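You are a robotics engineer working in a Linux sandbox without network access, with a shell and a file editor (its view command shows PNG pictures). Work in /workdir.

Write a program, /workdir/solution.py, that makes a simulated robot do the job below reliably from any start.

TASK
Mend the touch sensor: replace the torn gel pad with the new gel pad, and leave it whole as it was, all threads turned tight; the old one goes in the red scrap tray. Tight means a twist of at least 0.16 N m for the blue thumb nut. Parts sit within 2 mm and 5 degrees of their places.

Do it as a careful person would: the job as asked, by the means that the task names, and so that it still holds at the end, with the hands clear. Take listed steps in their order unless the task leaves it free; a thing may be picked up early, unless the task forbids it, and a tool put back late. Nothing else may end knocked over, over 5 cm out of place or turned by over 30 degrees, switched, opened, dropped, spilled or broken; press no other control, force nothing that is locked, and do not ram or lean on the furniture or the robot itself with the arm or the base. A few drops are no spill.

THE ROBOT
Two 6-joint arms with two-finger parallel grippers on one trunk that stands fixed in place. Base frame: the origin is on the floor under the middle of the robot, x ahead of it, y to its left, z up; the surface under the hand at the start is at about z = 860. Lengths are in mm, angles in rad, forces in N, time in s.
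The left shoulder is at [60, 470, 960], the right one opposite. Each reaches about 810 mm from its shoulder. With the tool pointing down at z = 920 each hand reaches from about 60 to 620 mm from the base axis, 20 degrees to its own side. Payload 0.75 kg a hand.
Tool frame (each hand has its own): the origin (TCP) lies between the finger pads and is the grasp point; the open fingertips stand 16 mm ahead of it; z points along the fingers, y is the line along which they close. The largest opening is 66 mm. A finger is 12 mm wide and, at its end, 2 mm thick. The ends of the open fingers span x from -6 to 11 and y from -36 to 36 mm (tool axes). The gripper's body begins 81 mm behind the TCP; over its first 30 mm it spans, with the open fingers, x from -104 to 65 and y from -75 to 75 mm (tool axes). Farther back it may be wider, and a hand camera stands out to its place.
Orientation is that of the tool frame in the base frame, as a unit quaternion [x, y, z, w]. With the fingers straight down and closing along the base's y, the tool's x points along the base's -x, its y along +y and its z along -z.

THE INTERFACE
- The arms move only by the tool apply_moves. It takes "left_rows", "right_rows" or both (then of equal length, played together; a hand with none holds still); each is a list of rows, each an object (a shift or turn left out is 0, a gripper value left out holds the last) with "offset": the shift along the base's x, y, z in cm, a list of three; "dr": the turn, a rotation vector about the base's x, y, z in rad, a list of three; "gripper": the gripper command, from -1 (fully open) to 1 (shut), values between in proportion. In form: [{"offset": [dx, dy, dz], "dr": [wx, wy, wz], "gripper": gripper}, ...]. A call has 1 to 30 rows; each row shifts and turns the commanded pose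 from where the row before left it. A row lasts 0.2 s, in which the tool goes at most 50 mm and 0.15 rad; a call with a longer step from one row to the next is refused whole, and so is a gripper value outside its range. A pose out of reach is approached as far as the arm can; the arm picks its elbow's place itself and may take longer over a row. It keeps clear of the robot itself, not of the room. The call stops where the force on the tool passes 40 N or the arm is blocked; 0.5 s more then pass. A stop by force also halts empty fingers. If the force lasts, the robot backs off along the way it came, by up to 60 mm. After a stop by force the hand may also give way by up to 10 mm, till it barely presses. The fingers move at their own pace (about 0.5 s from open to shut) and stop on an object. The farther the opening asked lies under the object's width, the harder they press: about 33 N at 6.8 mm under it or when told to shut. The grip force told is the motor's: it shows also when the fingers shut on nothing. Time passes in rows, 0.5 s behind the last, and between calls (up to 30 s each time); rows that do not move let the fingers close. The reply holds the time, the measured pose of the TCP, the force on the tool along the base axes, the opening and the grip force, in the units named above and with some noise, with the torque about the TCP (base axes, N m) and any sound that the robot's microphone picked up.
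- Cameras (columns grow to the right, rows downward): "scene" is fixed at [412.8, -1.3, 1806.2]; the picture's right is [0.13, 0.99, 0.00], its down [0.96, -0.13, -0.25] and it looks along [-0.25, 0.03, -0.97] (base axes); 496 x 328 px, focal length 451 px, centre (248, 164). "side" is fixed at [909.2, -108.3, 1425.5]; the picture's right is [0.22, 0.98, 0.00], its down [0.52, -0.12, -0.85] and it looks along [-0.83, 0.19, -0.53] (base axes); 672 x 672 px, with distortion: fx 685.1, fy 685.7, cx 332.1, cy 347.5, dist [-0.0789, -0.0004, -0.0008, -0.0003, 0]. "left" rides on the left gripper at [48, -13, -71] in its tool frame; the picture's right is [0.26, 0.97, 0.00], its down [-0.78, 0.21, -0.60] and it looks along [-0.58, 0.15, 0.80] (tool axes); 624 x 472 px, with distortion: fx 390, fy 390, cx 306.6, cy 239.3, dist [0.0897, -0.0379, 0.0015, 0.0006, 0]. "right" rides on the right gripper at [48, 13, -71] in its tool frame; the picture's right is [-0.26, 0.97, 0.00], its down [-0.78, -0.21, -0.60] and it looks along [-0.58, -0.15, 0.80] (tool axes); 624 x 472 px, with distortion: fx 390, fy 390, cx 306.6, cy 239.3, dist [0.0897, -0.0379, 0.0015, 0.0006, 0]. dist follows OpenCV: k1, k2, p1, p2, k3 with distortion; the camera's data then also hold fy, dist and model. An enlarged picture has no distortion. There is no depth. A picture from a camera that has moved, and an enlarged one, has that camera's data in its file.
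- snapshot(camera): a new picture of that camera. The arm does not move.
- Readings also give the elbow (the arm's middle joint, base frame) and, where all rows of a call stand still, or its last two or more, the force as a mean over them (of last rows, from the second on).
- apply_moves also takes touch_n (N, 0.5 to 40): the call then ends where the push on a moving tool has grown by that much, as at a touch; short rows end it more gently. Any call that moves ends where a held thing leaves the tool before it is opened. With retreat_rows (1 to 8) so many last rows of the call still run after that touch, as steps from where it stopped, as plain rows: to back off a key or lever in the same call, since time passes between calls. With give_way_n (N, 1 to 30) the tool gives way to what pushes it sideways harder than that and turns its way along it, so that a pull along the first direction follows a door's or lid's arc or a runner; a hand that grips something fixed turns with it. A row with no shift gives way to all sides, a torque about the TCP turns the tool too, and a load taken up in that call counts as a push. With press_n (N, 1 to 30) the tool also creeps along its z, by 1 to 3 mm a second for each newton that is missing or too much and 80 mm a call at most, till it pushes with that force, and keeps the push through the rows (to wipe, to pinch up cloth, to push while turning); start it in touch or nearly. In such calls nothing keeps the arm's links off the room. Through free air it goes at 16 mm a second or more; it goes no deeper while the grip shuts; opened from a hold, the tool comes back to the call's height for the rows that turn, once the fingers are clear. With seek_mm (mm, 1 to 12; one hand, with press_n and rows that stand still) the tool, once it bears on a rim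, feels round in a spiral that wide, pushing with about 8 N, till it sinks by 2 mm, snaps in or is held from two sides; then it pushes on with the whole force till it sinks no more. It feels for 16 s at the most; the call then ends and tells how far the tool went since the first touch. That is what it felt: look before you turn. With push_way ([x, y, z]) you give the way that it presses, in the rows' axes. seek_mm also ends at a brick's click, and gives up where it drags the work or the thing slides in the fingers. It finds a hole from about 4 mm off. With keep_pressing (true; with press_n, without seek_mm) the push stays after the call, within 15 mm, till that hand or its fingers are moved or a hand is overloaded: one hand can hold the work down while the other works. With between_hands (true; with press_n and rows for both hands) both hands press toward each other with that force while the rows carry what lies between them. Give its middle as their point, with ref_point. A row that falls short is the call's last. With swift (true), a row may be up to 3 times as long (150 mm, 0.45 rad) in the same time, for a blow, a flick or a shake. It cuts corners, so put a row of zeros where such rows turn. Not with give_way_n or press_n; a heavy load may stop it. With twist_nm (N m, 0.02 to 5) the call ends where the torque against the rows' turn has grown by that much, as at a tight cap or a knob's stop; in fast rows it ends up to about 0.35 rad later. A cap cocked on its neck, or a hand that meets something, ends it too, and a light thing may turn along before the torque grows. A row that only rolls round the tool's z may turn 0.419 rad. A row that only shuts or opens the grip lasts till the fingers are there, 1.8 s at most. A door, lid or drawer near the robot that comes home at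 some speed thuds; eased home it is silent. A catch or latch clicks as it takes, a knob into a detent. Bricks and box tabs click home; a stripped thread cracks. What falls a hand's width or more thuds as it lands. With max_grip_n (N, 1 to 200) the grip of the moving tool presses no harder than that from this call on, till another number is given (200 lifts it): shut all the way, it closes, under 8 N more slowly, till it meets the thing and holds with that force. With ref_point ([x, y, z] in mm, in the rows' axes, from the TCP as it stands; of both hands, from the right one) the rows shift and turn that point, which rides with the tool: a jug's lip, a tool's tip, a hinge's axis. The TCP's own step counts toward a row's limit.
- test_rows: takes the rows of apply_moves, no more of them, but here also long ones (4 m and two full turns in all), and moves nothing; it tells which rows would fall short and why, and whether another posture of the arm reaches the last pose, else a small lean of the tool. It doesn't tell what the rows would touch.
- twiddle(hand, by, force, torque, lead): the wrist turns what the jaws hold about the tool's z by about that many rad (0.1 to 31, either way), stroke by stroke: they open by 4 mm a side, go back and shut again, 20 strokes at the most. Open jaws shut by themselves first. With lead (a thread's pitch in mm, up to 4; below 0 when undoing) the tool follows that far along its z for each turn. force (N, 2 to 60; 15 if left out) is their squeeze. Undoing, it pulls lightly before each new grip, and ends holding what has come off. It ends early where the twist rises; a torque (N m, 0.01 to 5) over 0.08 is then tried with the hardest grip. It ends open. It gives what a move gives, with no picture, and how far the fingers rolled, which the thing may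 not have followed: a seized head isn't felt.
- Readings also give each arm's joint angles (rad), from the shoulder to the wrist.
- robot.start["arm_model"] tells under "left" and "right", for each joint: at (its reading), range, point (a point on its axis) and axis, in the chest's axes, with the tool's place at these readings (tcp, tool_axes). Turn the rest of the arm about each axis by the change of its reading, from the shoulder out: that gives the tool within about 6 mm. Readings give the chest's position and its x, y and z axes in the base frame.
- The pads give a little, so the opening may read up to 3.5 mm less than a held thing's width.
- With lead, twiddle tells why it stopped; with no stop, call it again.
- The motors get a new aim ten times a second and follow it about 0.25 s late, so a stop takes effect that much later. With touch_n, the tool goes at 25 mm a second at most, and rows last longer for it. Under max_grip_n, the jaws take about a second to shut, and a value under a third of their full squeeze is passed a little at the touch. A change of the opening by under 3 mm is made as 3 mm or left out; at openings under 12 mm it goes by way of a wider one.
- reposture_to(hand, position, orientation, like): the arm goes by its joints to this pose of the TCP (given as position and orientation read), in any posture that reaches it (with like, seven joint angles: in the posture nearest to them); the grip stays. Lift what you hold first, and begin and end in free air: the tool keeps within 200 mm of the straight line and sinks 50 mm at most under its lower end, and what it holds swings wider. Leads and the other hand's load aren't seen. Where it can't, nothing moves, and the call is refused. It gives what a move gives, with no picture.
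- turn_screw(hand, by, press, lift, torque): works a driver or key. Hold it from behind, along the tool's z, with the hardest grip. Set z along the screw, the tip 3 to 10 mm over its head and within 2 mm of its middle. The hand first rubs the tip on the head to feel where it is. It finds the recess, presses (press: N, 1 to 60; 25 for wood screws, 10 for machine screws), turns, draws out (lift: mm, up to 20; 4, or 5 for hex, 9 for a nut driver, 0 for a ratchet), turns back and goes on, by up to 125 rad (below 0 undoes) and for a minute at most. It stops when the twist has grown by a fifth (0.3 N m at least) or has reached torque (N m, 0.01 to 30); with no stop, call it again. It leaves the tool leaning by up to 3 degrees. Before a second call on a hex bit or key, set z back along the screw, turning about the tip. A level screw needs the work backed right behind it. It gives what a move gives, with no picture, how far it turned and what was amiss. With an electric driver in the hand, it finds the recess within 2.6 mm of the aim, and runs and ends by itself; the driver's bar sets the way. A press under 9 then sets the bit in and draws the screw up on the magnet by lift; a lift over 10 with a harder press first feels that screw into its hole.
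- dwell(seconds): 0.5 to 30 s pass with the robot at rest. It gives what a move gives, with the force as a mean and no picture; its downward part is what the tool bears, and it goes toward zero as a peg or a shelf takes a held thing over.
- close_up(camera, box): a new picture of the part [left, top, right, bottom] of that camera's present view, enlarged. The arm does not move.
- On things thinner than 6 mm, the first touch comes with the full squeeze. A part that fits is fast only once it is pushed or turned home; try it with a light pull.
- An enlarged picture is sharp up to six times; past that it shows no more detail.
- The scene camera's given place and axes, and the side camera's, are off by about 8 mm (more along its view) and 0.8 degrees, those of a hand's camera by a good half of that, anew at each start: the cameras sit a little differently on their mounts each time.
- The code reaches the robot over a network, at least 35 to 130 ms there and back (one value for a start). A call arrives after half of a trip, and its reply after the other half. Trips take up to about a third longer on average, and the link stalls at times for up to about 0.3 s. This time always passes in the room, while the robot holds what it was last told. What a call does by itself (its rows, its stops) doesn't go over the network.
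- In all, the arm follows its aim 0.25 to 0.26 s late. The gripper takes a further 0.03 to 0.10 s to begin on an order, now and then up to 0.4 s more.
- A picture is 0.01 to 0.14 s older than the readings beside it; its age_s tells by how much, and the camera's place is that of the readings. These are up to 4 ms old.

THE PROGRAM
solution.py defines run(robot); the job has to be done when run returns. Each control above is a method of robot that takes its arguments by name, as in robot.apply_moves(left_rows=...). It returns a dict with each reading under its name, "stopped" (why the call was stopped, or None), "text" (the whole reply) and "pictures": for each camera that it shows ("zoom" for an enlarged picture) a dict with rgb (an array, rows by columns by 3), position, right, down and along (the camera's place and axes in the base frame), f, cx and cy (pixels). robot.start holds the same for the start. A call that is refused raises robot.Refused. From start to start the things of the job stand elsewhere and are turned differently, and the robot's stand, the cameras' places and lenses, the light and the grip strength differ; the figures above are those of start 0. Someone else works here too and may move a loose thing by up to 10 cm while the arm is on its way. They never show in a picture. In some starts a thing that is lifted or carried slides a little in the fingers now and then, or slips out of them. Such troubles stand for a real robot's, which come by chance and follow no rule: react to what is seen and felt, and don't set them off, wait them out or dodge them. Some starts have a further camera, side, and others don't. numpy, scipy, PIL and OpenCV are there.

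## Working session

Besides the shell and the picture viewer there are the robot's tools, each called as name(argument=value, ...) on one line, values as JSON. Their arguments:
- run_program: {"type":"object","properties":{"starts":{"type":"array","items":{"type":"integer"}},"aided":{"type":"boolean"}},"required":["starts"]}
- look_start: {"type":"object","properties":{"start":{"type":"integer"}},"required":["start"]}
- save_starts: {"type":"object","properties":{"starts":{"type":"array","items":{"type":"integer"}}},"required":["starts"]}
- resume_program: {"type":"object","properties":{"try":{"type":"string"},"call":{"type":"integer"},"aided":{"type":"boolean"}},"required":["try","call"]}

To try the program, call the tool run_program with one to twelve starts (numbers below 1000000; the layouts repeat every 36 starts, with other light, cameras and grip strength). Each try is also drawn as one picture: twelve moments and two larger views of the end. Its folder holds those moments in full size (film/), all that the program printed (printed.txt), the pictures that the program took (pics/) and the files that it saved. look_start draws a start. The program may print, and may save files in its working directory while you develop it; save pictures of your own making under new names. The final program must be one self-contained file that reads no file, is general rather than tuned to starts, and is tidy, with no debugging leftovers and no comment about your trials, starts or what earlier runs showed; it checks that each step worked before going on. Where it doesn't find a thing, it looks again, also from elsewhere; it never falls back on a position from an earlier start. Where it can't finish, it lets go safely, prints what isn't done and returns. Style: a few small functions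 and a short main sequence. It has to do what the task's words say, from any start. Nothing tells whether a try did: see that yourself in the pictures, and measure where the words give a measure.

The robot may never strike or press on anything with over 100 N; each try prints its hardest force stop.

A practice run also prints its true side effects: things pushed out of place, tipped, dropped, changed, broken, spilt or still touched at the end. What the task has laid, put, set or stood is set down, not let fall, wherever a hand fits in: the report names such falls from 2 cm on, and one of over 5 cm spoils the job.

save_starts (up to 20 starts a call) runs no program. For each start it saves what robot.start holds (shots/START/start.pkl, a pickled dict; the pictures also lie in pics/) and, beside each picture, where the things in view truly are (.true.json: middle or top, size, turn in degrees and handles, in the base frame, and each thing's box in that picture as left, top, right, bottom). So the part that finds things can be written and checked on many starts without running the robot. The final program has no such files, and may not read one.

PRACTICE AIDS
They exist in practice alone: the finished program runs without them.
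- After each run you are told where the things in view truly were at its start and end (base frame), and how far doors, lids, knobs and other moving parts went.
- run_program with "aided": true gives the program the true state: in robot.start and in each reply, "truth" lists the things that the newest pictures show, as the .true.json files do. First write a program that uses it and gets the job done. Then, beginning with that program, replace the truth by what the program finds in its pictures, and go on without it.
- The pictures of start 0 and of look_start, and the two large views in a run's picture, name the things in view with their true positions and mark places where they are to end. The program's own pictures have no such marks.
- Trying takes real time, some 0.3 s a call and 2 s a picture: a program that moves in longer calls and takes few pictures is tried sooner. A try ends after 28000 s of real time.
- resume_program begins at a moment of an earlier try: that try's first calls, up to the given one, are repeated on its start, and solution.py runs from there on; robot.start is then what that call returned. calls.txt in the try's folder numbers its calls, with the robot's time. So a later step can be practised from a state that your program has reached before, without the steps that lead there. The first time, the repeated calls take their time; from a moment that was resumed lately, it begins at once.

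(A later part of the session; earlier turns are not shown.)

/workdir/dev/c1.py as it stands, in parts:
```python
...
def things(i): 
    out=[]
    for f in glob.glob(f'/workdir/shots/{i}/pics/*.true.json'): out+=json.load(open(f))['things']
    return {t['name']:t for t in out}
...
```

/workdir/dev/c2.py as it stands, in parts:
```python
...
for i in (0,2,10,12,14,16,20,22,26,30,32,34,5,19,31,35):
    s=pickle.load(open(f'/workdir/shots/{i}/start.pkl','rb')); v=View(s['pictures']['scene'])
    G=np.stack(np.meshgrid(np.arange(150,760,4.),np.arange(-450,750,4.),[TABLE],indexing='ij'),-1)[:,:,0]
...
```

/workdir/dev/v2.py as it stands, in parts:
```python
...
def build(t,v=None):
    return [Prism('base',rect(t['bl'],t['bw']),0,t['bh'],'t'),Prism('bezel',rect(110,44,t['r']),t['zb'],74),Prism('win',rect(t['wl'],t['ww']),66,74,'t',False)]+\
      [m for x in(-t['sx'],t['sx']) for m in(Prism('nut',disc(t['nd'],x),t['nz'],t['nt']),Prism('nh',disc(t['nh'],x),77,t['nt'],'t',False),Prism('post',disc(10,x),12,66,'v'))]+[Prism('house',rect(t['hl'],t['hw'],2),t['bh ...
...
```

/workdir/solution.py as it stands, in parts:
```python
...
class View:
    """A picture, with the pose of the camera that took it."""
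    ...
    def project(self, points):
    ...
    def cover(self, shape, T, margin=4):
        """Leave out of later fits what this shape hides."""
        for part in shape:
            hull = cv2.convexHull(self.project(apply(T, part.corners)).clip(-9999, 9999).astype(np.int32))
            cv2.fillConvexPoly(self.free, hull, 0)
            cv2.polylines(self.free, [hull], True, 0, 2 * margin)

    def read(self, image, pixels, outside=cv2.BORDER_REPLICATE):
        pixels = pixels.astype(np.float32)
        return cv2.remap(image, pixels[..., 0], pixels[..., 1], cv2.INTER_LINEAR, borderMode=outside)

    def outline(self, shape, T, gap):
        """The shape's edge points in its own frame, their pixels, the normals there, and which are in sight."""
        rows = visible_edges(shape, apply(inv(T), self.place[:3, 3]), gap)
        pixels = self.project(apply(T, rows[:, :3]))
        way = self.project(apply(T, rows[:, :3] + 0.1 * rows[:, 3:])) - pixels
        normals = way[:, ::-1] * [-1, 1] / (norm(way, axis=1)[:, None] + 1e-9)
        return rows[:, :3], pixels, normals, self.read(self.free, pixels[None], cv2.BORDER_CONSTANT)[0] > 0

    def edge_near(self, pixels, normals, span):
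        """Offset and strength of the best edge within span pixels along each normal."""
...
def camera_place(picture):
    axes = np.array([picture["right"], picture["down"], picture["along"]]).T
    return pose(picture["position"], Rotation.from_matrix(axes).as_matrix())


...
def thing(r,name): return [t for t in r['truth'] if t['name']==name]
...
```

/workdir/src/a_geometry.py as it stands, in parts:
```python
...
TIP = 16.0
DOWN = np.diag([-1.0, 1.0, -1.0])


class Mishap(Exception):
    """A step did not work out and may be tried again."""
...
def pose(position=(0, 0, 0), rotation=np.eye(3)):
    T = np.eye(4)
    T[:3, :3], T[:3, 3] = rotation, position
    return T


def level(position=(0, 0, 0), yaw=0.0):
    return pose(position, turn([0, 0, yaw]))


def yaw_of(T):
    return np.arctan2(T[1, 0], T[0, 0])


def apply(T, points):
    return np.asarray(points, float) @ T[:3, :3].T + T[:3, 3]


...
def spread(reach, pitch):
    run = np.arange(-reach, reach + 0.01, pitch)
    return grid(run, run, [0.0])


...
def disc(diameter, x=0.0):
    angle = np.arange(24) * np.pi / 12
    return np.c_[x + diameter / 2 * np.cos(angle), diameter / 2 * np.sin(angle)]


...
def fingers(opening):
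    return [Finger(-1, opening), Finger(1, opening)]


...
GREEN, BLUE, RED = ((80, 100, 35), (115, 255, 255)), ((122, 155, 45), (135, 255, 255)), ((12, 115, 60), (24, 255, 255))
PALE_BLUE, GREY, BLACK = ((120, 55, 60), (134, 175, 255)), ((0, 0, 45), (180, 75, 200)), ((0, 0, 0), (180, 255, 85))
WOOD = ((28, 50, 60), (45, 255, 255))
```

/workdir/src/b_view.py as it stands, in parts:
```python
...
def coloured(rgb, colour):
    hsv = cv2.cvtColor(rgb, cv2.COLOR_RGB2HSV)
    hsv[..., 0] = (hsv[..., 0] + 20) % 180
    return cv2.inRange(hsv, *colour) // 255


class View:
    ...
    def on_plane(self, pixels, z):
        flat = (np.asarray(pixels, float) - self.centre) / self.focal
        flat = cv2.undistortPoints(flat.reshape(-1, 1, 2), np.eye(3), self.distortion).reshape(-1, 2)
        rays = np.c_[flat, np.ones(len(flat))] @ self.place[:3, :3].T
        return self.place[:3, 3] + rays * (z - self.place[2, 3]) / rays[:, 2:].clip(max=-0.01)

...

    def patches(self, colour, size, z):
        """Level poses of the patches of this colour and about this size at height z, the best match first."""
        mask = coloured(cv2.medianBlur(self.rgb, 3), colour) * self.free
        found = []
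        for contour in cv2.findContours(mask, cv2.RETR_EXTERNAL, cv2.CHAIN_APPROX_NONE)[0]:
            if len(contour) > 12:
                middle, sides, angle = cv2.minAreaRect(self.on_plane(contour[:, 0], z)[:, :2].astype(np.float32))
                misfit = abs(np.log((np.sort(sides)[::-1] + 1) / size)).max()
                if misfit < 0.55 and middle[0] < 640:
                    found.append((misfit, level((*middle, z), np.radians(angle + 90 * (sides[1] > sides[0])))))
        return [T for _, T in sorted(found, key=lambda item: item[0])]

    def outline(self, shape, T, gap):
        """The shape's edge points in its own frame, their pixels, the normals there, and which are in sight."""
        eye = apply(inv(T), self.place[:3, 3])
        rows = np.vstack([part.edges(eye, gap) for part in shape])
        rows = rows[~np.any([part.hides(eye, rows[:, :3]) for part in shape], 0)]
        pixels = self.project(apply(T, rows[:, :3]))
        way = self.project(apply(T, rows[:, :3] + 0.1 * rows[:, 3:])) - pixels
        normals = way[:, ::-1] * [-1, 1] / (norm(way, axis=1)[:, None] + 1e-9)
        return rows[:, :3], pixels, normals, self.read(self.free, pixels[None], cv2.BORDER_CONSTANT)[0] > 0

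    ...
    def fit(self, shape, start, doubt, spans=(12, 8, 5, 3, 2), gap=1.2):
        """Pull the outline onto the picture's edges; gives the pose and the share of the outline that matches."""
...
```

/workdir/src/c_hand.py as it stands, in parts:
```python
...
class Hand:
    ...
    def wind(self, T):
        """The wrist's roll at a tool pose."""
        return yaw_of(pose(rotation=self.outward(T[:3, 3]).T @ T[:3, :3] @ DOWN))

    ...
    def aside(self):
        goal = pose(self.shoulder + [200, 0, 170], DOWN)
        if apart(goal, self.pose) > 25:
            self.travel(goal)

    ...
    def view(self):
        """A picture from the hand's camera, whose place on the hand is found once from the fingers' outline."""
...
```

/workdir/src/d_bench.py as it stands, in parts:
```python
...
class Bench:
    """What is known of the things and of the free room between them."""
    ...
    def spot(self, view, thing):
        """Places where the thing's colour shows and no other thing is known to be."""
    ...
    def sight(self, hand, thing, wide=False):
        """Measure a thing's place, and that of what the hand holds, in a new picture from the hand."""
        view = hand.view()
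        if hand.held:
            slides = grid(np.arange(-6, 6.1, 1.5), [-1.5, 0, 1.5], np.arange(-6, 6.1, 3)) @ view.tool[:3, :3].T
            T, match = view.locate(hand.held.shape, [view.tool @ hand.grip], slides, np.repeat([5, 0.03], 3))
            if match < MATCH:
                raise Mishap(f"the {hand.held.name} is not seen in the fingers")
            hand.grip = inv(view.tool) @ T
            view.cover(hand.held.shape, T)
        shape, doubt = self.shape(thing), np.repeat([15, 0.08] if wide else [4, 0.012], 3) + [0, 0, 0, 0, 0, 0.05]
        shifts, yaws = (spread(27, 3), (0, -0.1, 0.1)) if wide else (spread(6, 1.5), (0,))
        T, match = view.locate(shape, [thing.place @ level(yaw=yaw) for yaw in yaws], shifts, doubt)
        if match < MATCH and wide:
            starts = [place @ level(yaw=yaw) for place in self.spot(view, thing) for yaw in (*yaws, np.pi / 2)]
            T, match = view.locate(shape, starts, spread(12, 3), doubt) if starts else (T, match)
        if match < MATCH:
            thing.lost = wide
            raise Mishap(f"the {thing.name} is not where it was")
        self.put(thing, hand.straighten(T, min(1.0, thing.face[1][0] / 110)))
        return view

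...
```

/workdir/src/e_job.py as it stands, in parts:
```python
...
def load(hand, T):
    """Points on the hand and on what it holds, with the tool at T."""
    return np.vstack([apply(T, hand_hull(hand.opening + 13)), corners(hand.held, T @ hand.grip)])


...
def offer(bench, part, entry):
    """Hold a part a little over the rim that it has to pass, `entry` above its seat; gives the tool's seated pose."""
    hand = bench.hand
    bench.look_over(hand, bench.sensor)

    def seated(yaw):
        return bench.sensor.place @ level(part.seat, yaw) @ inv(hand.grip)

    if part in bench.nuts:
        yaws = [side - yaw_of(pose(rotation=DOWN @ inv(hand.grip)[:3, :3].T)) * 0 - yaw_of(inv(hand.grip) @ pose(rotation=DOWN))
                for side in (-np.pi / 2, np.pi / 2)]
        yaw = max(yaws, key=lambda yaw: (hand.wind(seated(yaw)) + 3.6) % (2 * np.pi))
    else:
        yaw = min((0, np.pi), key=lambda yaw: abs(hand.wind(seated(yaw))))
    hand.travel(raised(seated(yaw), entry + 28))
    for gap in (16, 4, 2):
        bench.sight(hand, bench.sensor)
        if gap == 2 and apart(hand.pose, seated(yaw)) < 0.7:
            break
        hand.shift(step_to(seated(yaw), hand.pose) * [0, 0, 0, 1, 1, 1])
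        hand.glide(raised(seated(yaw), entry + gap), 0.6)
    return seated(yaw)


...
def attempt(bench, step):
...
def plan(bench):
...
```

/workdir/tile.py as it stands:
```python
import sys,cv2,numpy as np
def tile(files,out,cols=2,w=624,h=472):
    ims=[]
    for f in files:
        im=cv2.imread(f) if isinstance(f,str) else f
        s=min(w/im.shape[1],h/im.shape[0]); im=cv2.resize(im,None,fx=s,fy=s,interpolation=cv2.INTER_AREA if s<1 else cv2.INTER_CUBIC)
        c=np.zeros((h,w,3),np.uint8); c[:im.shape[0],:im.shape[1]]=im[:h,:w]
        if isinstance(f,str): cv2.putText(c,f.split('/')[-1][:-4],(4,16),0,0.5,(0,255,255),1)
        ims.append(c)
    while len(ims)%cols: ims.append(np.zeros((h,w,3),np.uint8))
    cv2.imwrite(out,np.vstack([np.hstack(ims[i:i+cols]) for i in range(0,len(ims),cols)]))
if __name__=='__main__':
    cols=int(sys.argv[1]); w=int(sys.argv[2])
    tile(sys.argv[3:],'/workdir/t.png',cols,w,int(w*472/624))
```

View /workdir/t.png

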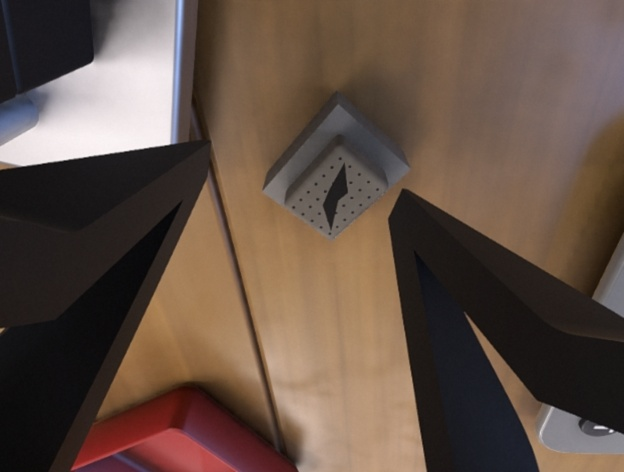

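```bash
cd /workdir; python3 - <<'EOF'
p='src/a_geometry.py'; s=open(p).read()
s=s.replace("PALE_BLUE, GREY, BLACK = ((120, 55, 60), (134, 175, 255)), ((0, 0, 45), (180, 75, 200)), ((0, 0, 0), (180, 255, 85))\nWOOD = ((28, 50, 60), (45, 255, 255))",
"PALE_BLUE, GREY, WOOD = ((120, 55, 60), (134, 175, 255)), ((0, 0, 45), (180, 70, 255)), ((28, 50, 60), (45, 255, 255))")
s=s.replace("DOWN = np.diag([-1.0, 1.0, -1.0])\n","DOWN = np.diag([-1.0, 1.0, -1.0])\nMATCH = 0.4\nPITCH, THREAD, ROLL, TIGHT = 1.0, 6.0, 2.88, 0.24\n")
open(p,'w').write(s)
p='src/d_bench.py'; s=open(p).read(); s=s.replace("DULL","GREY"); open(p,'w').write(s)
p='src/e_job.py'; s=open(p).read()
old=s[s.index("        yaws = [side - yaw_of("):s.index("        yaw = max(yaws")]
s=s.replace(old,"        yaws = yaw_of(pose(rotation=DOWN) @ hand.grip) + np.array([-np.pi / 2, np.pi / 2])\n")
s=s.replace("key=lambda yaw: abs(hand.wind(seated(yaw))))","key=lambda yaw: abs(hand.wind(seated(yaw))) + yaw / 2)")
open(p,'w').write(s)
EOF
cat > dev/harness.py <<'EOF'


# ================================================================ development harness
import pickle, sys, traceback, time
np.set_printoptions(precision=1, suppress=True, linewidth=250)
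_log = open('log.txt', 'w'); _pic = [0]
def note(*a): print(*[round(float(x), 2) if isinstance(x, (float, np.floating)) else x for x in a], file=_log, flush=True)
def brief(T): return f"[{T[0,3]:.1f} {T[1,3]:.1f} {T[2,3]-860:.1f} yaw {np.degrees(yaw_of(T)):.1f} tilt {np.degrees(T[0,2]):.1f} {np.degrees(T[1,2]):.1f}]"
def callers():
    f, names = sys._getframe(2), []
    while f and len(names) < 3:
        if f.f_code.co_name not in ('play', 'shift', '<lambda>', 'call', 'wrapped'): names.append(f.f_code.co_name)
        f = f.f_back
    return '<'.join(names)
class Proxy:
    def __init__(self, robot, start, count): self._r, self.start, self.Refused, self.count, self.truth = robot, start, robot.Refused, count, None
    def __getattr__(self, name):
        def call(**kw):
            r = getattr(self._r, name)(**kw); self.count += 1; self.truth = r.get('truth')
            if name == 'snapshot': return r
            for h in ('left', 'right'):
                if h + '_rows' in kw or kw.get('hand') == h:
                    rows = kw.get(h + '_rows', []); g = lambda k: np.array(r[f'{h}_{k}'])
                    off = 10 * np.sum([x.get('offset', [0, 0, 0]) for x in rows], 0); dr = np.sum([x.get('dr', [0, 0, 0]) for x in rows], 0)
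                    R = Rotation.from_quat(g('orientation')).as_matrix(); opts = {k: v for k, v in kw.items() if not k.endswith('_rows')}
                    more = ' | '.join(l for l in r['text'].split('\n') if l and not l.startswith(('left', 'right', 'chest', 't:')))
                    note(f"  {self.count} t{r['t']:.0f} {h[0]} {callers()} d{off} r{np.degrees(dr)} {opts or ''} -> p{g('position') - [0,0,876]} z{np.degrees(R[:2,2])} q{g('joint angles')[6]:.2f} f{g('contact_force')} tz{g('wrist_torque')[2]:.2f} w{g('gripper_width')} g{g('finger_force')}", more[:230])
            return r
        return call
_fits = []
_locate = View.locate
def locate(self, shape, starts, shifts, doubt):
    T, m = _locate(self, shape, starts, shifts, doubt)
    _fits.append(dict(view=self, shape=shape, starts=starts, shifts=shifts, doubt=doubt, T=T, match=m, free=self.free.copy())); return T, m
View.locate = locate
def overlay(fits, name):
    im = fits[-1]['view'].rgb[:, :, ::-1].copy()
    for k in fits:
        v = k['view']
        if isinstance(k['shape'][0], Finger): continue
        free, v.free = v.free, k['free']; _, pix, n, seen = v.outline(k['shape'], k['T'], 1.2); v.free = free
        if seen.any():
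            off, st = v.edge_near(pix[seen], n[seen], 2)
            for (u, w), g in zip(pix[seen], (abs(off) < 1) & (st > .054)): cv2.circle(im, (int(u + .5), int(w + .5)), 0 if g else 1, (0, 255, 255) if g else (0, 0, 255), -1)
    cv2.imwrite(name + '.jpg', im, [1, 92])
_sight = Bench.sight
def sight(self, hand, thing, *a, **kw):
    del _fits[:]; before = thing.place
    try: return _sight(self, hand, thing, *a, **kw)
    finally:
        if _fits:
            name = f"{self.robot.count:03d}_{thing.name.replace(' ', '_')}"; overlay(_fits, name); v = _fits[-1]['view']
            pickle.dump(dict(rgb=v.rgb, place=v.place, focal=v.focal, centre=v.centre, dist=v.distortion, tool=v.tool, w=hand.opening, thing=thing.name, held=hand.held and hand.held.name,
                fitted=[t.fitted for t in self.things], truth=self.robot.truth, fits=[{k: x for k, x in f.items() if k not in ('view', 'shape')} for f in _fits if not isinstance(f['shape'][0], Finger)]), open(name + '.pkl', 'wb'))
            note(f"SIGHT {name} {callers()} m", [round(float(f['match']), 2) for f in _fits], brief(thing.place), 'moved', (thing.place - before)[:3, 3], 'skew', np.degrees(Rotation.from_matrix(hand.skew).as_rotvec()),
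                 *(('grip', hand.grip[:3, 3], 'tilt', np.degrees(hand.grip[:2, 2])) if hand.held else ()))
            if self.robot.truth: note('   truth', *[f"{t['name'][:9]} {t['centre']} {t['yaw']} {t['tilt']};" for t in self.robot.truth if t['name'] in ('sensor body', 'bezel', 'blue thumb nut', 'gel pad', 'torn gel pad')])
Bench.sight = sight
def dump(bench):
    return dict(count=bench.robot.count, things=[{k: v for k, v in t.__dict__.items() if k in ('place', 'lost', 'turns', 'fitted')} for t in bench.things],
        hands=[dict({k: v for k, v in h.__dict__.items() if k in ('skew', 'aim', 'mount', 'grip')}, held=bench.things.index(h.held) if h.held else None) for h in bench.hands],
        bench={k: v for k, v in bench.__dict__.items() if isinstance(v, (np.ndarray, float, int))}, hand=bench.hands.index(bench.hand) if bench.hand else None, start=bench.robot.start)
def restore(robot, k):
    bench = Bench(Proxy(robot, k['start'], k['count'])); bench.__dict__.update(k['bench'])
    reply = robot.start if 'left_position' in robot.start else bench.robot.dwell(seconds=.5)
    for t, d in zip(bench.things, k['things']): t.__dict__.update(d)
    for h, d in zip(bench.hands, k['hands']): h.__dict__.update(d); h.held = None if d['held'] is None else bench.things[d['held']]; h.reply = reply
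    bench.hand = None if k['hand'] is None else bench.hands[k['hand']]
    return bench
def zoom(bench, p, tag, half=55):
    pic = bench.robot.start['pictures'].get('side')
    if pic:
        u, v = np.clip(View(pic, camera_place(pic)).project(np.array([p], float))[0], half, 672 - half)
        r = bench.robot.close_up(camera='side', box=[int(u - half), int(v - half), int(u + half), int(v + half)])
        cv2.imwrite(f'{bench.robot.count:03d}_side_{tag}.jpg', r['pictures']['zoom']['rgb'][:, :, ::-1], [1, 92])
_print = print
def print(*a, **kw):
    if 'file' not in kw: note('!!', *a)
    _print(*a, **kw)
def run(robot):
    first = 0
    if RESUME: first = RESUME[1]; bench = restore(robot, pickle.load(open(f'/workdir/runs/{RESUME[0]}/ck{first}.pkl', 'rb')))
    else: bench = Bench(Proxy(robot, {k: v for k, v in robot.start.items() if k != 'truth'}, 0))
    try:
        for i, (name, step) in enumerate(plan(bench)):
            if i < first: continue
            pickle.dump(dump(bench), open(f'ck{i}.pkl', 'wb')); note(f'=== STEP {i} {name} (call {bench.robot.count})')
            if i == STOP: return
            if not attempt(bench, step): print('Not done:', name); break
        else: print('The sensor is mended.')
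        pickle.dump(dump(bench), open('ck99.pkl', 'wb')); note(f'=== END (call {bench.robot.count})')
        EXTRA(bench)
        for hand in bench.hands: hand.aside()
    except Exception: print(traceback.format_exc()[-900:])
EOF
cat > build.sh <<'EOF'
#!/bin/bash
# build.sh final | build.sh [RESUME] [STOP] [extra file]
cd /workdir
if [ "$1" = final ]; then cat src/*.py > solution.py; else
{ cat src/*.py; echo; echo "RESUME, STOP, EXTRA = ${1:-None}, ${2:-None}, lambda bench: None"; cat dev/harness.py; [ -n "$3" ] && cat $3; } > solution.py; fi
python3 -m py_compile solution.py && wc -l solution.py
EOF
chmod +x build.sh
cat > dev/lib.py <<'EOF'
import sys,pickle,glob,json,time; sys.path.insert(0,'/workdir')
for _f in sorted(glob.glob('/workdir/src/*.py')): exec(compile(open(_f).read(),_f,'exec'))
from tile import tile
np.set_printoptions(precision=1,suppress=True,linewidth=220)
def truth_of(i):
    th={}
    for f in glob.glob(f'/workdir/shots/{i}/pics/*.true.json'):
        for t in json.load(open(f))['things']: th.setdefault(t['name'],t)
    return th
class Fake:
    def __init__(s,i): s.start=pickle.load(open(f'/workdir/shots/{i}/start.pkl','rb'))
def load_view(f):
    k=pickle.load(open(f,'rb'))
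    v=View(dict(rgb=k['rgb'],f=k['focal'][0],fy=k['focal'][1],cx=k['centre'][0]+.5,cy=k['centre'][1]+.5,dist=k['dist']),k['place']); v.k=k; v.tool=k['tool']
    v.cover(fingers(k['w']),k['tool']); return v
def draw(v,items,scale=1):
    im=cv2.resize(v.rgb[:,:,::-1],None,fx=scale,fy=scale,interpolation=cv2.INTER_CUBIC)
    for shape,T in items:
        pts,pix,n,seen=v.outline(shape,T,1.0); pix,n=pix[seen],n[seen]
        if not len(pix): continue
        off,st=v.edge_near(pix,n,2)
        for (u,w),g in zip((pix+.5)*scale,(abs(off)<1)&(st>.054)): cv2.circle(im,(int(u),int(w)),1,(0,255,255) if g else (0,0,255),-1)
    return im
EOF
cat > dev/s1.py <<'EOF'
exec(open('/workdir/dev/lib.py').read())
ims=[]
for i in range(36):
    r=Fake(i); b=Bench(r); th=truth_of(i); pic=r.start['pictures']['scene']; v=View(pic,camera_place(pic)); o=f'{i:2d}'
    for t,n in((b.sensor,'sensor body'),(b.tray,'scrap tray'),(b.new,'gel pad')):
        P=b.spot(v,t); tt=th.get(n) or th.get('red scrap tray'); c=tt.get('centre') or tt['top']
        if P: o+=f" | {t.name} n{len(P)} {P[0][:2,3]-c[:2]} {(np.degrees(yaw_of(P[0]))-tt['yaw']+90)%180-90:.0f}"
        else: o+=f' | {t.name} NONE'
    print(o)
EOF
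python3 dev/s1.py
```

```text
 0 | sensor n1 [3.9 4.2] 0 | tray n1 [4.1 8.1] 1 | new pad n3 [3.1 1.7] -2
 1 | sensor n1 [12.   2.7] -1 | tray n1 [12.8  0. ] -2 | new pad n1 [14.1  1.8] 2
 2 | sensor n1 [-4.6 -2.5] -1 | tray n1 [ -1.7 -26.3] -89 | new pad n1 [-5.  -3.9] -5
 3 | sensor n1 [-2.3  6.6] -0 | tray n1 [-4.3 10.9] -1 | new pad NONE
 4 | sensor n1 [-3.2  2.2] -0 | tray n1 [2.1 5.7] -1 | new pad n3 [ 49.5 166.9] -78
 5 | sensor n1 [-2.9  1.2] -2 | tray n1 [-3.3  2.1] 1 | new pad n2 [-5.9 -1.3] 71
 6 | sensor n1 [12. 18.] 0 | tray n1 [ 9.7 20.8] 0 | new pad n1 [ 8.9 18. ] -1
 7 | sensor n1 [-9.6  8.4] -0 | tray n1 [-10.5   8.4] -3 | new pad n1 [-8.8  9.2] -2
 8 | sensor n1 [  2.1 -20. ] -1 | tray n1 [  0.2 -22.9] -0 | new pad n2 [  2.1 -22. ] 1
 9 | sensor n1 [ 0.9 -0.1] -2 | tray n1 [-1.8 -2.3] -1 | new pad n2 [ 3.  -2.5] 0
10 | sensor n1 [-11.1   9.4] 0 | tray n1 [-11.2  11.9] -0 | new pad n1 [-12.8   7.8] -4
11 | sensor n1 [-3.  -5.3] -1 | tray n1 [-3.4 -7.3] 1 | new pad n1 [-1.6 -6.1] -1
12 | sensor n1 [-2.8 -7.7] 0 | tray n1 [-4.9 -6.8] 1 | new pad n1 [-7.3 -6.4] 4
13 | sensor n1 [-4.1 -0.1] 1 | tray n1 [-0.9 -1. ] 1 | new pad n1 [-7.1  0.9] 0
14 | sensor n1 [13.8  2.8] -1 | tray n1 [ 26.2 -23. ] -2 | new pad n1 [11.6 -0.9] 39
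15 | sensor n1 [-8.9  6.4] 0 | tray n1 [-6.9  7.1] 1 | new pad n2 [-10.2   6.9] 2
16 | sensor n1 [ 9.2 -9.6] -0 | tray n1 [13.  -5.9] 0 | new pad n2 [ 10.  -14.7] -1
17 | sensor n1 [9.  1.4] -0 | tray n1 [6.4 2.3] -1 | new pad n2 [12.7  1.4] -1
18 | sensor n1 [ 3.5 11. ] 1 | tray n1 [0.4 3. ] -1 | new pad n1 [2.9 9.6] 3
19 | sensor n1 [-8.5 -6.4] 1 | tray n1 [-7.1 -3.3] 1 | new pad n2 [-11.9  -8.3] 0
20 | sensor n1 [3.7 4.5] -3 | tray n1 [3.8 2.9] 1 | new pad n3 [2.3 4.2] -4
21 | sensor n1 [4.9 8.7] -0 | tray n1 [ 7.1 14.8] 0 | new pad n1 [1.1 2.9] 42
22 | sensor n1 [-19.9   6.6] -0 | tray n1 [-19.9   9. ] 0 | new pad n1 [-20.3   6. ] 2
23 | sensor n1 [-6.5 -3.5] -0 | tray n1 [-7.3  1.1] -1 | new pad n2 [-8.3 -7.9] 0
24 | sensor n1 [7.  7.3] -0 | tray n1 [7.5 7.5] -1 | new pad n1 [8.4 9.4] 1
25 | sensor n1 [-3.9  2.8] 1 | tray n1 [-2.3  6. ] 0 | new pad n2 [-5.6  2.6] 0
26 | sensor n1 [0.6 6.7] 1 | tray n1 [4.2 7.7] 2 | new pad n1 [-0.4  0.4] 33
27 | sensor n1 [ 6.6 -1.2] -0 | tray n1 [ 6.4 -3.7] -0 | new pad n1 [ 7.6 -2.8] 5
28 | sensor n1 [13.1  6.4] -1 | tray n1 [10.6  4.5] -0 | new pad n1 [16.1  6.7] 0
29 | sensor n1 [11.8 22. ] -0 | tray n1 [12.2 20.1] -1 | new pad n3 [12.3 27.6] -1
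30 | sensor n1 [-20.6 -14.4] -2 | tray n1 [-17.4 -11.7] 0 | new pad n3 [-19.9 -18.5] 1
31 | sensor n1 [-14.4 -11.2] 0 | tray n1 [-13.4  -7.3] 0 | new pad n3 [-16.7 -11.8] 0
32 | sensor n1 [-9.7  3.2] -2 | tray n1 [-10.    4.6] -1 | new pad n1 [-11.1   3.9] 5
33 | sensor n1 [1.6 4.3] 0 | tray n1 [ 0.1 10.7] 0 | new pad n3 [-0.1  2.6] -1
34 | sensor n1 [ 13.3 -26.4] -1 | tray n1 [  9.7 -20.1] -0 | new pad n2 [  8.2 -21.5] -0
35 | sensor n1 [-15.7  -4. ] -1 | tray n1 [-17.7   4. ] -1 | new pad n1 [-12.6 -10.4] 40
```

```bash
cd /workdir; python3 - <<'EOF'
p='src/b_view.py'; s=open(p).read()
old=s[s.index('    def patches('):s.index('    def outline(')]
s=s.replace(old,'''    def patches(self, colour, size, z):
        """Level poses of the patches of this colour and about this size at height z, the likeliest first."""
        smooth = cv2.medianBlur(self.rgb, 3)
        mask, wood, found = coloured(smooth, colour) * self.free, coloured(smooth, WOOD), []
        for contour in cv2.findContours(mask, cv2.RETR_EXTERNAL, cv2.CHAIN_APPROX_NONE)[0]:
            if len(contour) > 12:
                middle, sides, angle = cv2.minAreaRect(self.on_plane(contour[:, 0], z)[:, :2].astype(np.float32))
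                T = level((*middle, z), np.radians(angle + 90 * (sides[1] > sides[0])))
                misfit = abs(np.log((np.sort(sides)[::-1] + 1) / size)).max()
                on_wood = self.read(wood, self.project(apply(T, np.c_[disc(size[0] + 45), np.zeros(24)]))[None]).mean()
                if misfit < 0.55 and on_wood > 0.3 and middle[0] < 600:
                    found.append((misfit - on_wood, T))
        return [T for _, T in sorted(found, key=lambda item: item[0])]

''')
open(p,'w').write(s)
p='src/d_bench.py'; s=open(p).read()
old=s[s.index('        if match < MATCH and wide:'):s.index('        if match < MATCH:\n            thing.lost')]
s=s.replace(old,'''        if match < 0.7 and wide:
            starts = [place @ level(yaw=yaw) for place in self.spot(view, thing) for yaw in np.arange(20) * np.pi / 20]
            if starts:
                T, match = max((T, match), view.locate(shape, starts, spread(12, 3), doubt), key=lambda fit: fit[1])
''')
open(p,'w').write(s)
EOF
python3 dev/s1.py | awk -F'|' '{print substr($1,1,3) $4}' | paste - - - ; ./build.sh None 6
```

```text
 0  new pad n1 [3.1 1.7] -2	 1  new pad n1 [14.1  1.8] 2	 2  new pad n1 [-5.  -3.9] -5
 3  new pad NONE	 4  new pad n3 [ 5.6 -1.7] 37	 5  new pad n2 [-5.9 -1.3] 71
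 6  new pad n1 [ 8.9 18. ] -1	 7  new pad n1 [-8.8  9.2] -2	 8  new pad n2 [  2.1 -22. ] 1
 9  new pad n2 [ 3.  -2.5] 0	10  new pad n1 [-12.8   7.8] -4	11  new pad n1 [-1.6 -6.1] -1
12  new pad n1 [-7.3 -6.4] 4	13  new pad n1 [-7.1  0.9] 0	14  new pad n1 [11.6 -0.9] 39
15  new pad n1 [-10.2   6.9] 2	16  new pad n2 [ 10.  -14.7] -1	17  new pad n1 [12.7  1.4] -1
18  new pad n1 [2.9 9.6] 3	19  new pad n1 [-11.9  -8.3] 0	20  new pad n2 [2.3 4.2] -4
21  new pad n1 [1.1 2.9] 42	22  new pad n1 [-20.3   6. ] 2	23  new pad n1 [-8.3 -7.9] 0
24  new pad n1 [8.4 9.4] 1	25  new pad n2 [-5.6  2.6] 0	26  new pad n1 [-0.4  0.4] 33
27  new pad n1 [ 7.6 -2.8] 5	28  new pad n1 [16.1  6.7] 0	29  new pad n1 [12.3 27.6] -1
30  new pad n1 [-19.9 -18.5] 1	31  new pad n2 [-16.7 -11.8] 0	32  new pad n1 [-11.1   3.9] 5
33  new pad n1 [-0.1  2.6] -1	34  new pad n1 [  8.2 -21.5] -0	35  new pad n1 [-12.6 -10.4] 40
1025 solution.py
```

```bash
cd /workdir; wc -l src/*.py dev/harness.py; ./build.sh None 6
```

```text
  172 src/a_geometry.py
  131 src/b_view.py
  155 src/c_hand.py
  143 src/d_bench.py
  328 src/e_job.py
   94 dev/harness.py
 1023 total
1025 solution.py
```

run_program(starts=[0], aided=true)

```text
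start 0: the program ran to its end; ended at 308 s after 206 calls; force stops 0; side effects: none; picture: runs/014_start0/film.png
truly, at the start (base frame, mm): sensor body middle [323.0, 59.0, 900.0], turned -112.0 degrees; gel pad middle [405.0, 241.0, 873.0], turned -85.0 degrees; bezel middle [323.0, 59.0, 930.0], turned -112.0 degrees; blue thumb nut middle [338.0, 99.0, 940.0], turned -112.0 degrees; blue thumb nut middle [307.0, 19.0, 940.0], turned -112.0 degrees; torn gel pad middle [323.0, 59.0, 923.0], turned -112.0 degrees; red scrap tray top [298.0, -195.0, 864.0], turned -63.0 degrees; scrap tray middle [298.0, -195.0, 873.0], turned -63.0 degrees; ink pad middle [540.0, 240.0, 866.0], turned -94.0 degrees; kitchen scale tare button middle [507.0, -142.0, 879.0], slid to -0.0 (shut 0.0, open 2.0); rubber stamp middle [540.0, 100.0, 899.0], turned -82.0 degrees; stapler arm middle [551.0, 430.0, 901.0], turned to -0.0 degrees (shut 0.0, open 9.0); stapler middle [550.0, 430.0, 876.0], turned -15.0 degrees; kitchen scale middle [595.0, -90.0, 869.0], turned -92.0 degrees; mug middle [700.0, 280.0, 907.0], turned 110.0 degrees; pen pot middle [695.0, 110.0, 909.0], turned -90.0 degrees
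truly, at the end (base frame, mm): sensor body middle [321.0, 60.0, 900.0], turned -111.0 degrees; gel pad middle [405.0, 241.0, 873.0], turned -85.0 degrees; bezel middle [411.0, 155.0, 864.0], turned -38.0 degrees; blue thumb nut middle [329.0, 192.0, 866.0], turned -154.0 degrees; blue thumb nut middle [280.0, 156.0, 866.0], turned -136.0 degrees; torn gel pad middle [296.0, -197.0, 877.0], turned 148.0 degrees; red scrap tray top [298.0, -195.0, 864.0], turned -63.0 degrees; scrap tray middle [298.0, -195.0, 873.0], turned -63.0 degrees; kitchen scale tare button middle [507.0, -142.0, 879.0], slid to -0.0 (shut 0.0, open 2.0); kitchen scale middle [595.0, -90.0, 869.0], turned -92.0 degrees; notepad middle [600.0, -320.0, 864.0], turned -87.0 degrees; stapler arm middle [551.0, 430.0, 901.0], turned to -0.0 degrees (shut 0.0, open 9.0); rubber stamp middle [540.0, 100.0, 899.0], turned -82.0 degrees; stapler middle [550.0, 430.0, 876.0], turned -15.0 degrees
truly, parts that move: kitchen scale tare button slides from 0 (shut) to 2 (open) mm: -0 at the start, -0 to -0 on the way, -0 at the end; stapler arm turns from 0 (shut) to 9 (open) degrees: -0 at the start, -0 to -0 on the way, -0 at the end; label printer switch turns from -10 (shut) to 10 (open) degrees: -10 at the start, -10 to -10 on the way, -10 at the end
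```

```bash
cd /workdir; cat runs/014_start0/printed.txt; grep -E "^(SIGHT|===|!!)" runs/014_start0/log.txt | cut -c1-220; sed -n '/STEP 2/,/STEP 3/p' runs/014_start0/log.txt | grep -v -E "^(SIGHT|   truth)" | cut -c1-230 | sed -n '1,20p;38,60p'
```

```text
=== STEP 0 find the things (call 0)
=== STEP 1 bring the sensor within reach (call 5)
SIGHT 008_sensor look_over<pull_near<attempt m [0.99, 0.98] [326.1 57.2 -3.1 yaw 65.7 tilt 0.0 0.0] moved [-0.9 -6.3 -3.1] skew [-3.6 -0.6  0. ]
=== STEP 2 undo the first nut (call 8)
SIGHT 011_sensor look_over<reach_round<undo m [0.98] [326.6 56.5 -2.2 yaw 65.8 tilt 0.0 0.0] moved [ 0.5 -0.7  0.9] skew [-3.6 -0.5  0. ]
SIGHT 014_sensor reach_round<undo<attempt m [0.95] [328.1 56.8 -2.1 yaw 65.6 tilt 0.0 0.0] moved [1.4 0.3 0.1] skew [-3.7 -0.3  0. ]
SIGHT 063_nut set_down<park<undo m [0.98] [283.9 155.6 -2.2 yaw -49.2 tilt 0.0 -0.0] moved [-0.1 -0.2 -7.3] skew [-3.7 -0.2  0. ]
=== STEP 3 undo the second nut (call 63)
SIGHT 067_sensor look_over<reach_round<undo m [0.9] [326.3 56.0 -1.3 yaw 66.0 tilt 0.0 0.0] moved [-1.8 -0.8  0.8] skew [-3.7 -1.  -0. ]
SIGHT 070_sensor reach_round<undo<attempt m [0.81] [324.0 59.0 -1.5 yaw 65.3 tilt 0.0 0.0] moved [-2.3  3.  -0.2] skew [-3.4 -0.5 -0. ]
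SIGHT 120_nut set_down<park<undo m [0.99] [333.0 191.3 -1.8 yaw -41.1 tilt 0.0 -0.0] moved [ 0.5 -1.  -7. ] skew [-3.5 -0.4  0. ]
=== STEP 4 take the bezel off (call 120)
SIGHT 124_sensor look_over<reach_round<take m [0.96] [326.4 57.9 -1.4 yaw 66.1 tilt 0.0 0.0] moved [ 2.4 -1.2  0.2] skew [-3.2 -0.9 -0. ]
SIGHT 128_sensor reach_round<take<open_bezel m [0.88] [324.9 58.4 -1.8 yaw 65.9 tilt 0.0 0.0] moved [-1.5  0.5 -0.4] skew [-3.8 -0.2  0. ]
SIGHT 148_bezel set_down<park<open_bezel m [0.84] [413.8 154.6 -1.4 yaw 137.8 tilt 0.0 0.0] moved [-2.7 -0.3 -0.6] skew [-3.9 -0.   0. ]
=== STEP 5 put the torn pad in the tray (call 148)
SIGHT 152_sensor look_over<reach_round<take m [0.89] [324.8 58.6 -1.1 yaw 65.8 tilt 0.0 0.0] moved [-0.1  0.1  0.7] skew [-3.6 -0.2  0. ]
SIGHT 156_sensor reach_round<take<fetch m [0.9] [324.0 58.4 -1.7 yaw 65.6 tilt 0.0 0.0] moved [-0.7 -0.2 -0.6] skew [-4.2  0.   0. ]
SIGHT 173_torn_pad set_down<park<fetch m [0.88] [283.7 -48.4 -1.4 yaw 67.1 tilt 0.0 0.0] moved [-1.3  1.4 -0.1] skew [-4.1 -0.1  0. ]
SIGHT 180_torn_pad look_over<reach_round<take m [0.99, 0.94] [270.9 -50.0 -1.1 yaw 63.1 tilt 0.0 0.0] moved [-12.8  -1.6   0.3] skew [-1.6  0.4  0. ]
SIGHT 184_torn_pad reach_round<take<fetch m [0.71] [278.0 -50.0 0.1 yaw 61.6 tilt 0.0 0.0] moved [7.1 0.  1.2] skew [-1.7  0.3 -0. ]
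SIGHT 186_torn_pad reach_round<take<fetch m [0.81] [279.4 -49.1 0.6 yaw 61.8 tilt 0.0 0.0] moved [1.3 0.9 0.5] skew [-2.1  0.3 -0. ]
SIGHT 198_tray look_over<scrap<attempt m [0.78, 0.88] [292.9 -199.2 -0.1 yaw 109.4 tilt 0.0 0.0] moved [ -9.  -12.9  -0.1] skew [-4.3  0.1 -0. ] grip [ 0.   0.1 26.6] tilt [ 1.8 -0.4]
SIGHT 206_torn_pad set_down<scrap<attempt m [0.91] [293.2 -200.2 5.6 yaw -40.8 tilt 0.0 -0.0] moved [-0.5 -1.  -0.4] skew [-4.3 -0.  -0. ]
=== STEP 6 fit the new pad (call 206)
=== STEP 2 undo the first nut (call 8)
  9 t16 l jaws<reach_round<undo d[0 0 0] r[0. 0. 0.]  -> p[302.1  75.7 131.7] z[-0.1  0.1] q0.65 f[-2.7  5.5 -2.1] tz0.03 w66.0 g0.0 
  10 t17 l move<travel<look_over d[ 1.2 -8.2  0.2] r[ 2.3 -2.8 -3.4]  -> p[302.6  66.  132.3] z[2.5 2.4] q0.63 f[-2.5  5.6 -1.5] tz-0.03 w66.0 g0.1 
  12 t18 l move<travel<reach_round d[  6.4 -48.7  -7.3] r[-0.2 -0.4  0.2]  -> p[309.9  17.7 123.2] z[3.1 2.3] q0.65 f[-3.3  7.5 -2.7] tz-0.03 w66.0 g0.1 
  13 t19 l move<travel<reach_round d[ -0.9  -0.4 -24.4] r[-0.1  0.1  0.4]  -> p[310.3  17.2  99.4] z[3.  2.3] q0.67 f[ 2.4 -2.9  1.9] tz0.00 w66.0 g0.1 
  15 t20 l jaws<reach_round<undo d[0 0 0] r[0. 0. 0.]  -> p[310.2  17.3  99.1] z[3.  2.3] q0.67 f[ 1.9 -3.1  2.5] tz0.06 w35.0 g0.0 
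  16 t21 l glide<reach_round<undo d[  0.1   0.2 -11.1] r[0. 0. 0.]  -> p[310.4  16.9  89.6] z[3.  2.2] q0.67 f[ 0.9 -2.5  1.7] tz0.02 w35.0 g0.1 
  17 t22 l glide<reach_round<undo d[-0.1  0.5 -6.4] r[0. 0. 0.]  -> p[310.   17.3  81.8] z[2.9 2.2] q0.67 f[ 2.5 -2.3  1.4] tz0.01 w35.0 g0.0 
  18 t23 l glide<reach_round<undo d[ 0.2  0.2 -4. ] r[0. 0. 0.]  -> p[309.8  17.6  77.8] z[2.9 2.2] q0.67 f[ 1.1 -3.1  2.3] tz0.00 w35.0 g0.0 
  19 t24 l reach_round<undo<attempt d[0. 0. 4.] r[0. 0. 0.]  -> p[309.5  18.6  77.7] z[2.9 2.4] q0.67 f[-1.5  3.9 -1.7] tz-0.05 w35.0 g0.1 
  20 t25 l jaws<regrip<undo d[0 0 0] r[0. 0. 0.]  -> p[309.9  18.9  79. ] z[2.9 2.6] q0.68 f[-2.4  5.6 -1.9] tz-0.02 w32.0 g0.0 
  21 t27 l regrip<undo<attempt d[0. 0. 0.] r[  12.4    5.2 -203.4]  -> p[309.8  19.3  80.5] z[2.9 2.7] q-2.88 f[ 0.4 -1.   1. ] tz0.00 w32.0 g0.0 
  22 t28 l jaws<shut_on<regrip d[0 0 0] r[0. 0. 0.] {'max_grip_n': 200} -> p[309.6  19.   80.5] z[3.  2.8] q-2.88 f[-0.3 -1.1  1.8] tz0.05 w19.8 g33.0 
  23 t32 l stroke<undo<attempt d[0.  0.  0.9] r[-20.2  -8.3 329.3]  -> p[308.9  19.4  81.3] z[2.8 2.9] q2.87 f[-3.4  5.5 -2.2] tz-0.05 w19.8 g33.0 
  24 t33 l jaws<regrip<undo d[0 0 0] r[0. 0. 0.]  -> p[309.5  18.2  81.3] z[3.  2.6] q2.87 f[ 1.2 -3.2  1.2] tz-0.03 w32.8 g0.1 
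  25 t36 l regrip<undo<attempt d[0. 0. 0.] r[  20.1    8.3 -328.8]  -> p[309.9  17.7  83.2] z[3.  2.6] q-2.87 f[0.9 0.4 0.6] tz0.03 w32.8 g0.1 
  26 t37 l jaws<shut_on<regrip d[0 0 0] r[0. 0. 0.] {'max_grip_n': 200} -> p[309.6  17.5  83.1] z[2.9 2.6] q-2.87 f[-1.   2.5  1.2] tz0.00 w20.8 g33.3 
  27 t41 l stroke<undo<attempt d[0.  0.  0.9] r[-20.1  -8.3 328.9]  -> p[309.6  16.6  83.7] z[3.1 2.2] q2.87 f[ 2.4 -3.1 -1.4] tz-0.06 w19.8 g32.9 
  28 t42 l jaws<regrip<undo d[0 0 0] r[0. 0. 0.]  -> p[309.3  17.5  83.8] z[2.9 2.5] q2.88 f[-0.8  1.8 -0.6] tz-0.04 w32.8 g0.1 
  29 t46 l regrip<undo<attempt d[0. 0. 0.] r[  20.1    8.3 -329.2]  -> p[309.2  18.4  82.7] z[3.  2.8] q-2.88 f[-3.6  5.1 -1.6] tz0.00 w32.8 g0.1 
  47 t86 l stroke<undo<attempt d[0.  0.  0.9] r[-20.1  -8.3 329.1]  -> p[309.4  17.6  89.5] z[3.1 2.7] q2.88 f[ 1.2  0.  -0.3] tz0.00 w21.0 g33.4 
  48 t87 l jaws<shut_on<comes_off d[0 0 0] r[0. 0. 0.] {'max_grip_n': 2} -> p[309.2  17.6  90.8] z[3.  2.8] q2.88 f[-1.5  3.9 -2. ] tz-0.01 w22.0 g4.2 
  49 t90 l comes_off<undo<attempt d[ 0.  0. 22.] r[0. 0. 0.]  -> p[309.2  17.6 111.7] z[2.9 2.9] q2.88 f[-2.5  5.  -2.9] tz-0.01 w22.0 g3.9 
  50 t91 l jaws<shut_on<comes_off d[0 0 0] r[0. 0. 0.] {'max_grip_n': 200} -> p[309.6  17.7 111.8] z[3.1 2.9] q2.88 f[-1.5  3.6 -1.2] tz0.02 w21.0 g30.1 
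  51 t94 l move<rise<travel d[ 0.   0.  19.2] r[0. 0. 0.]  -> p[309.3  17.3 133.4] z[3.2 2.5] q2.87 f[-3.3  7.6 -2.5] tz0.02 w21.0 g29.8 
  52 t96 l travel<set_down<park d[0. 0. 0.] r[  10.     4.2 -163.9]  -> p[308.8  16.  133.1] z[2.9 2.4] q0.00 f[-3.9  7.5 -2.5] tz-0.02 w21.0 g30.0 
  53 t97 l move<travel<set_down d[-24.8 140.   -8.1] r[-0.4 -0.2  7.4]  -> p[285.9 154.7 124.2] z[2.6 2.8] q0.03 f[ 3.2 -4.5  1.9] tz0.02 w21.0 g30.3 
  54 t99 l move<travel<set_down d[  -1.9    1.3 -107.2] r[-0.5 -0.2  0.4]  -> p[283.  159.3  24. ] z[3.3 1.5] q0.07 f[ 1.1 -0.5  1.8] tz0.02 w21.0 g29.9 
  55 t100 l glide<set_down<park d[ 0.7 -2.3 -5.5] r[0. 0. 0.]  -> p[284.  157.5  18. ] z[3.3 1.5] q0.07 f[0.4 0.1 2. ] tz0.01 w21.0 g29.9 
  56 t101 l glide<set_down<park d[ 0. -1. -4.] r[0. 0. 0.]  -> p[284.  155.9  14. ] z[3.3 1.5] q0.07 f[ 0.2 -1.2  1.6] tz0.04 w21.0 g30.6 
  57 t102 l touch_down<set_down<park d[  0.   0. -29.] r[0. 0. 0.] {'touch_n': 5} -> p[283.8 155.9  10.1] z[3.4 1.3] q0.07 f[ 0.4 -0.1 -0.2] tz-0.03 w21.0 g30.1 stopped in row 4 (left hand): the force on the tool changed by as muc
  58 t103 l touch_down<set_down<park d[  0.    0.  -25.1] r[0. 0. 0.] {'touch_n': 5} -> p[283.7 156.1  10.1] z[3.4 1.5] q0.08 f[1.3 0.6 0.3] tz-0.01 w21.0 g30.0 stopped in row 3 (left hand): the force on the tool changed by as muc
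  59 t104 l touch_down<set_down<park d[  0.    0.  -25.1] r[0. 0. 0.] {'touch_n': 5} -> p[283.7 156.1  10.1] z[3.4 1.5] q0.08 f[0.1 0.1 0.3] tz0.02 w21.0 g30.1 stopped in row 3 (left hand): the force on the tool changed by as much
  60 t105 l jaws<let_go<set_down d[0 0 0] r[0. 0. 0.]  -> p[283.5 156.4  10.1] z[3.3 1.5] q0.08 f[ 0.1 -1.1 -0.2] tz0.04 w34.0 g0.1 
  61 t107 l let_go<set_down<park d[-0.3  0.5 35. ] r[0. 0. 0.]  -> p[281.7 159.7  38. ] z[2.7 2.6] q0.07 f[-0.2  0.  -2.8] tz-0.02 w34.0 g0.0 
  62 t108 l jaws<let_go<set_down d[0 0 0] r[0. 0. 0.]  -> p[281.7 159.   39.7] z[2.6 2.6] q0.07 f[-0.2  0.8 -1.9] tz-0.02 w66.0 g0.0 
=== STEP 3 undo the second nut (call 63)
```

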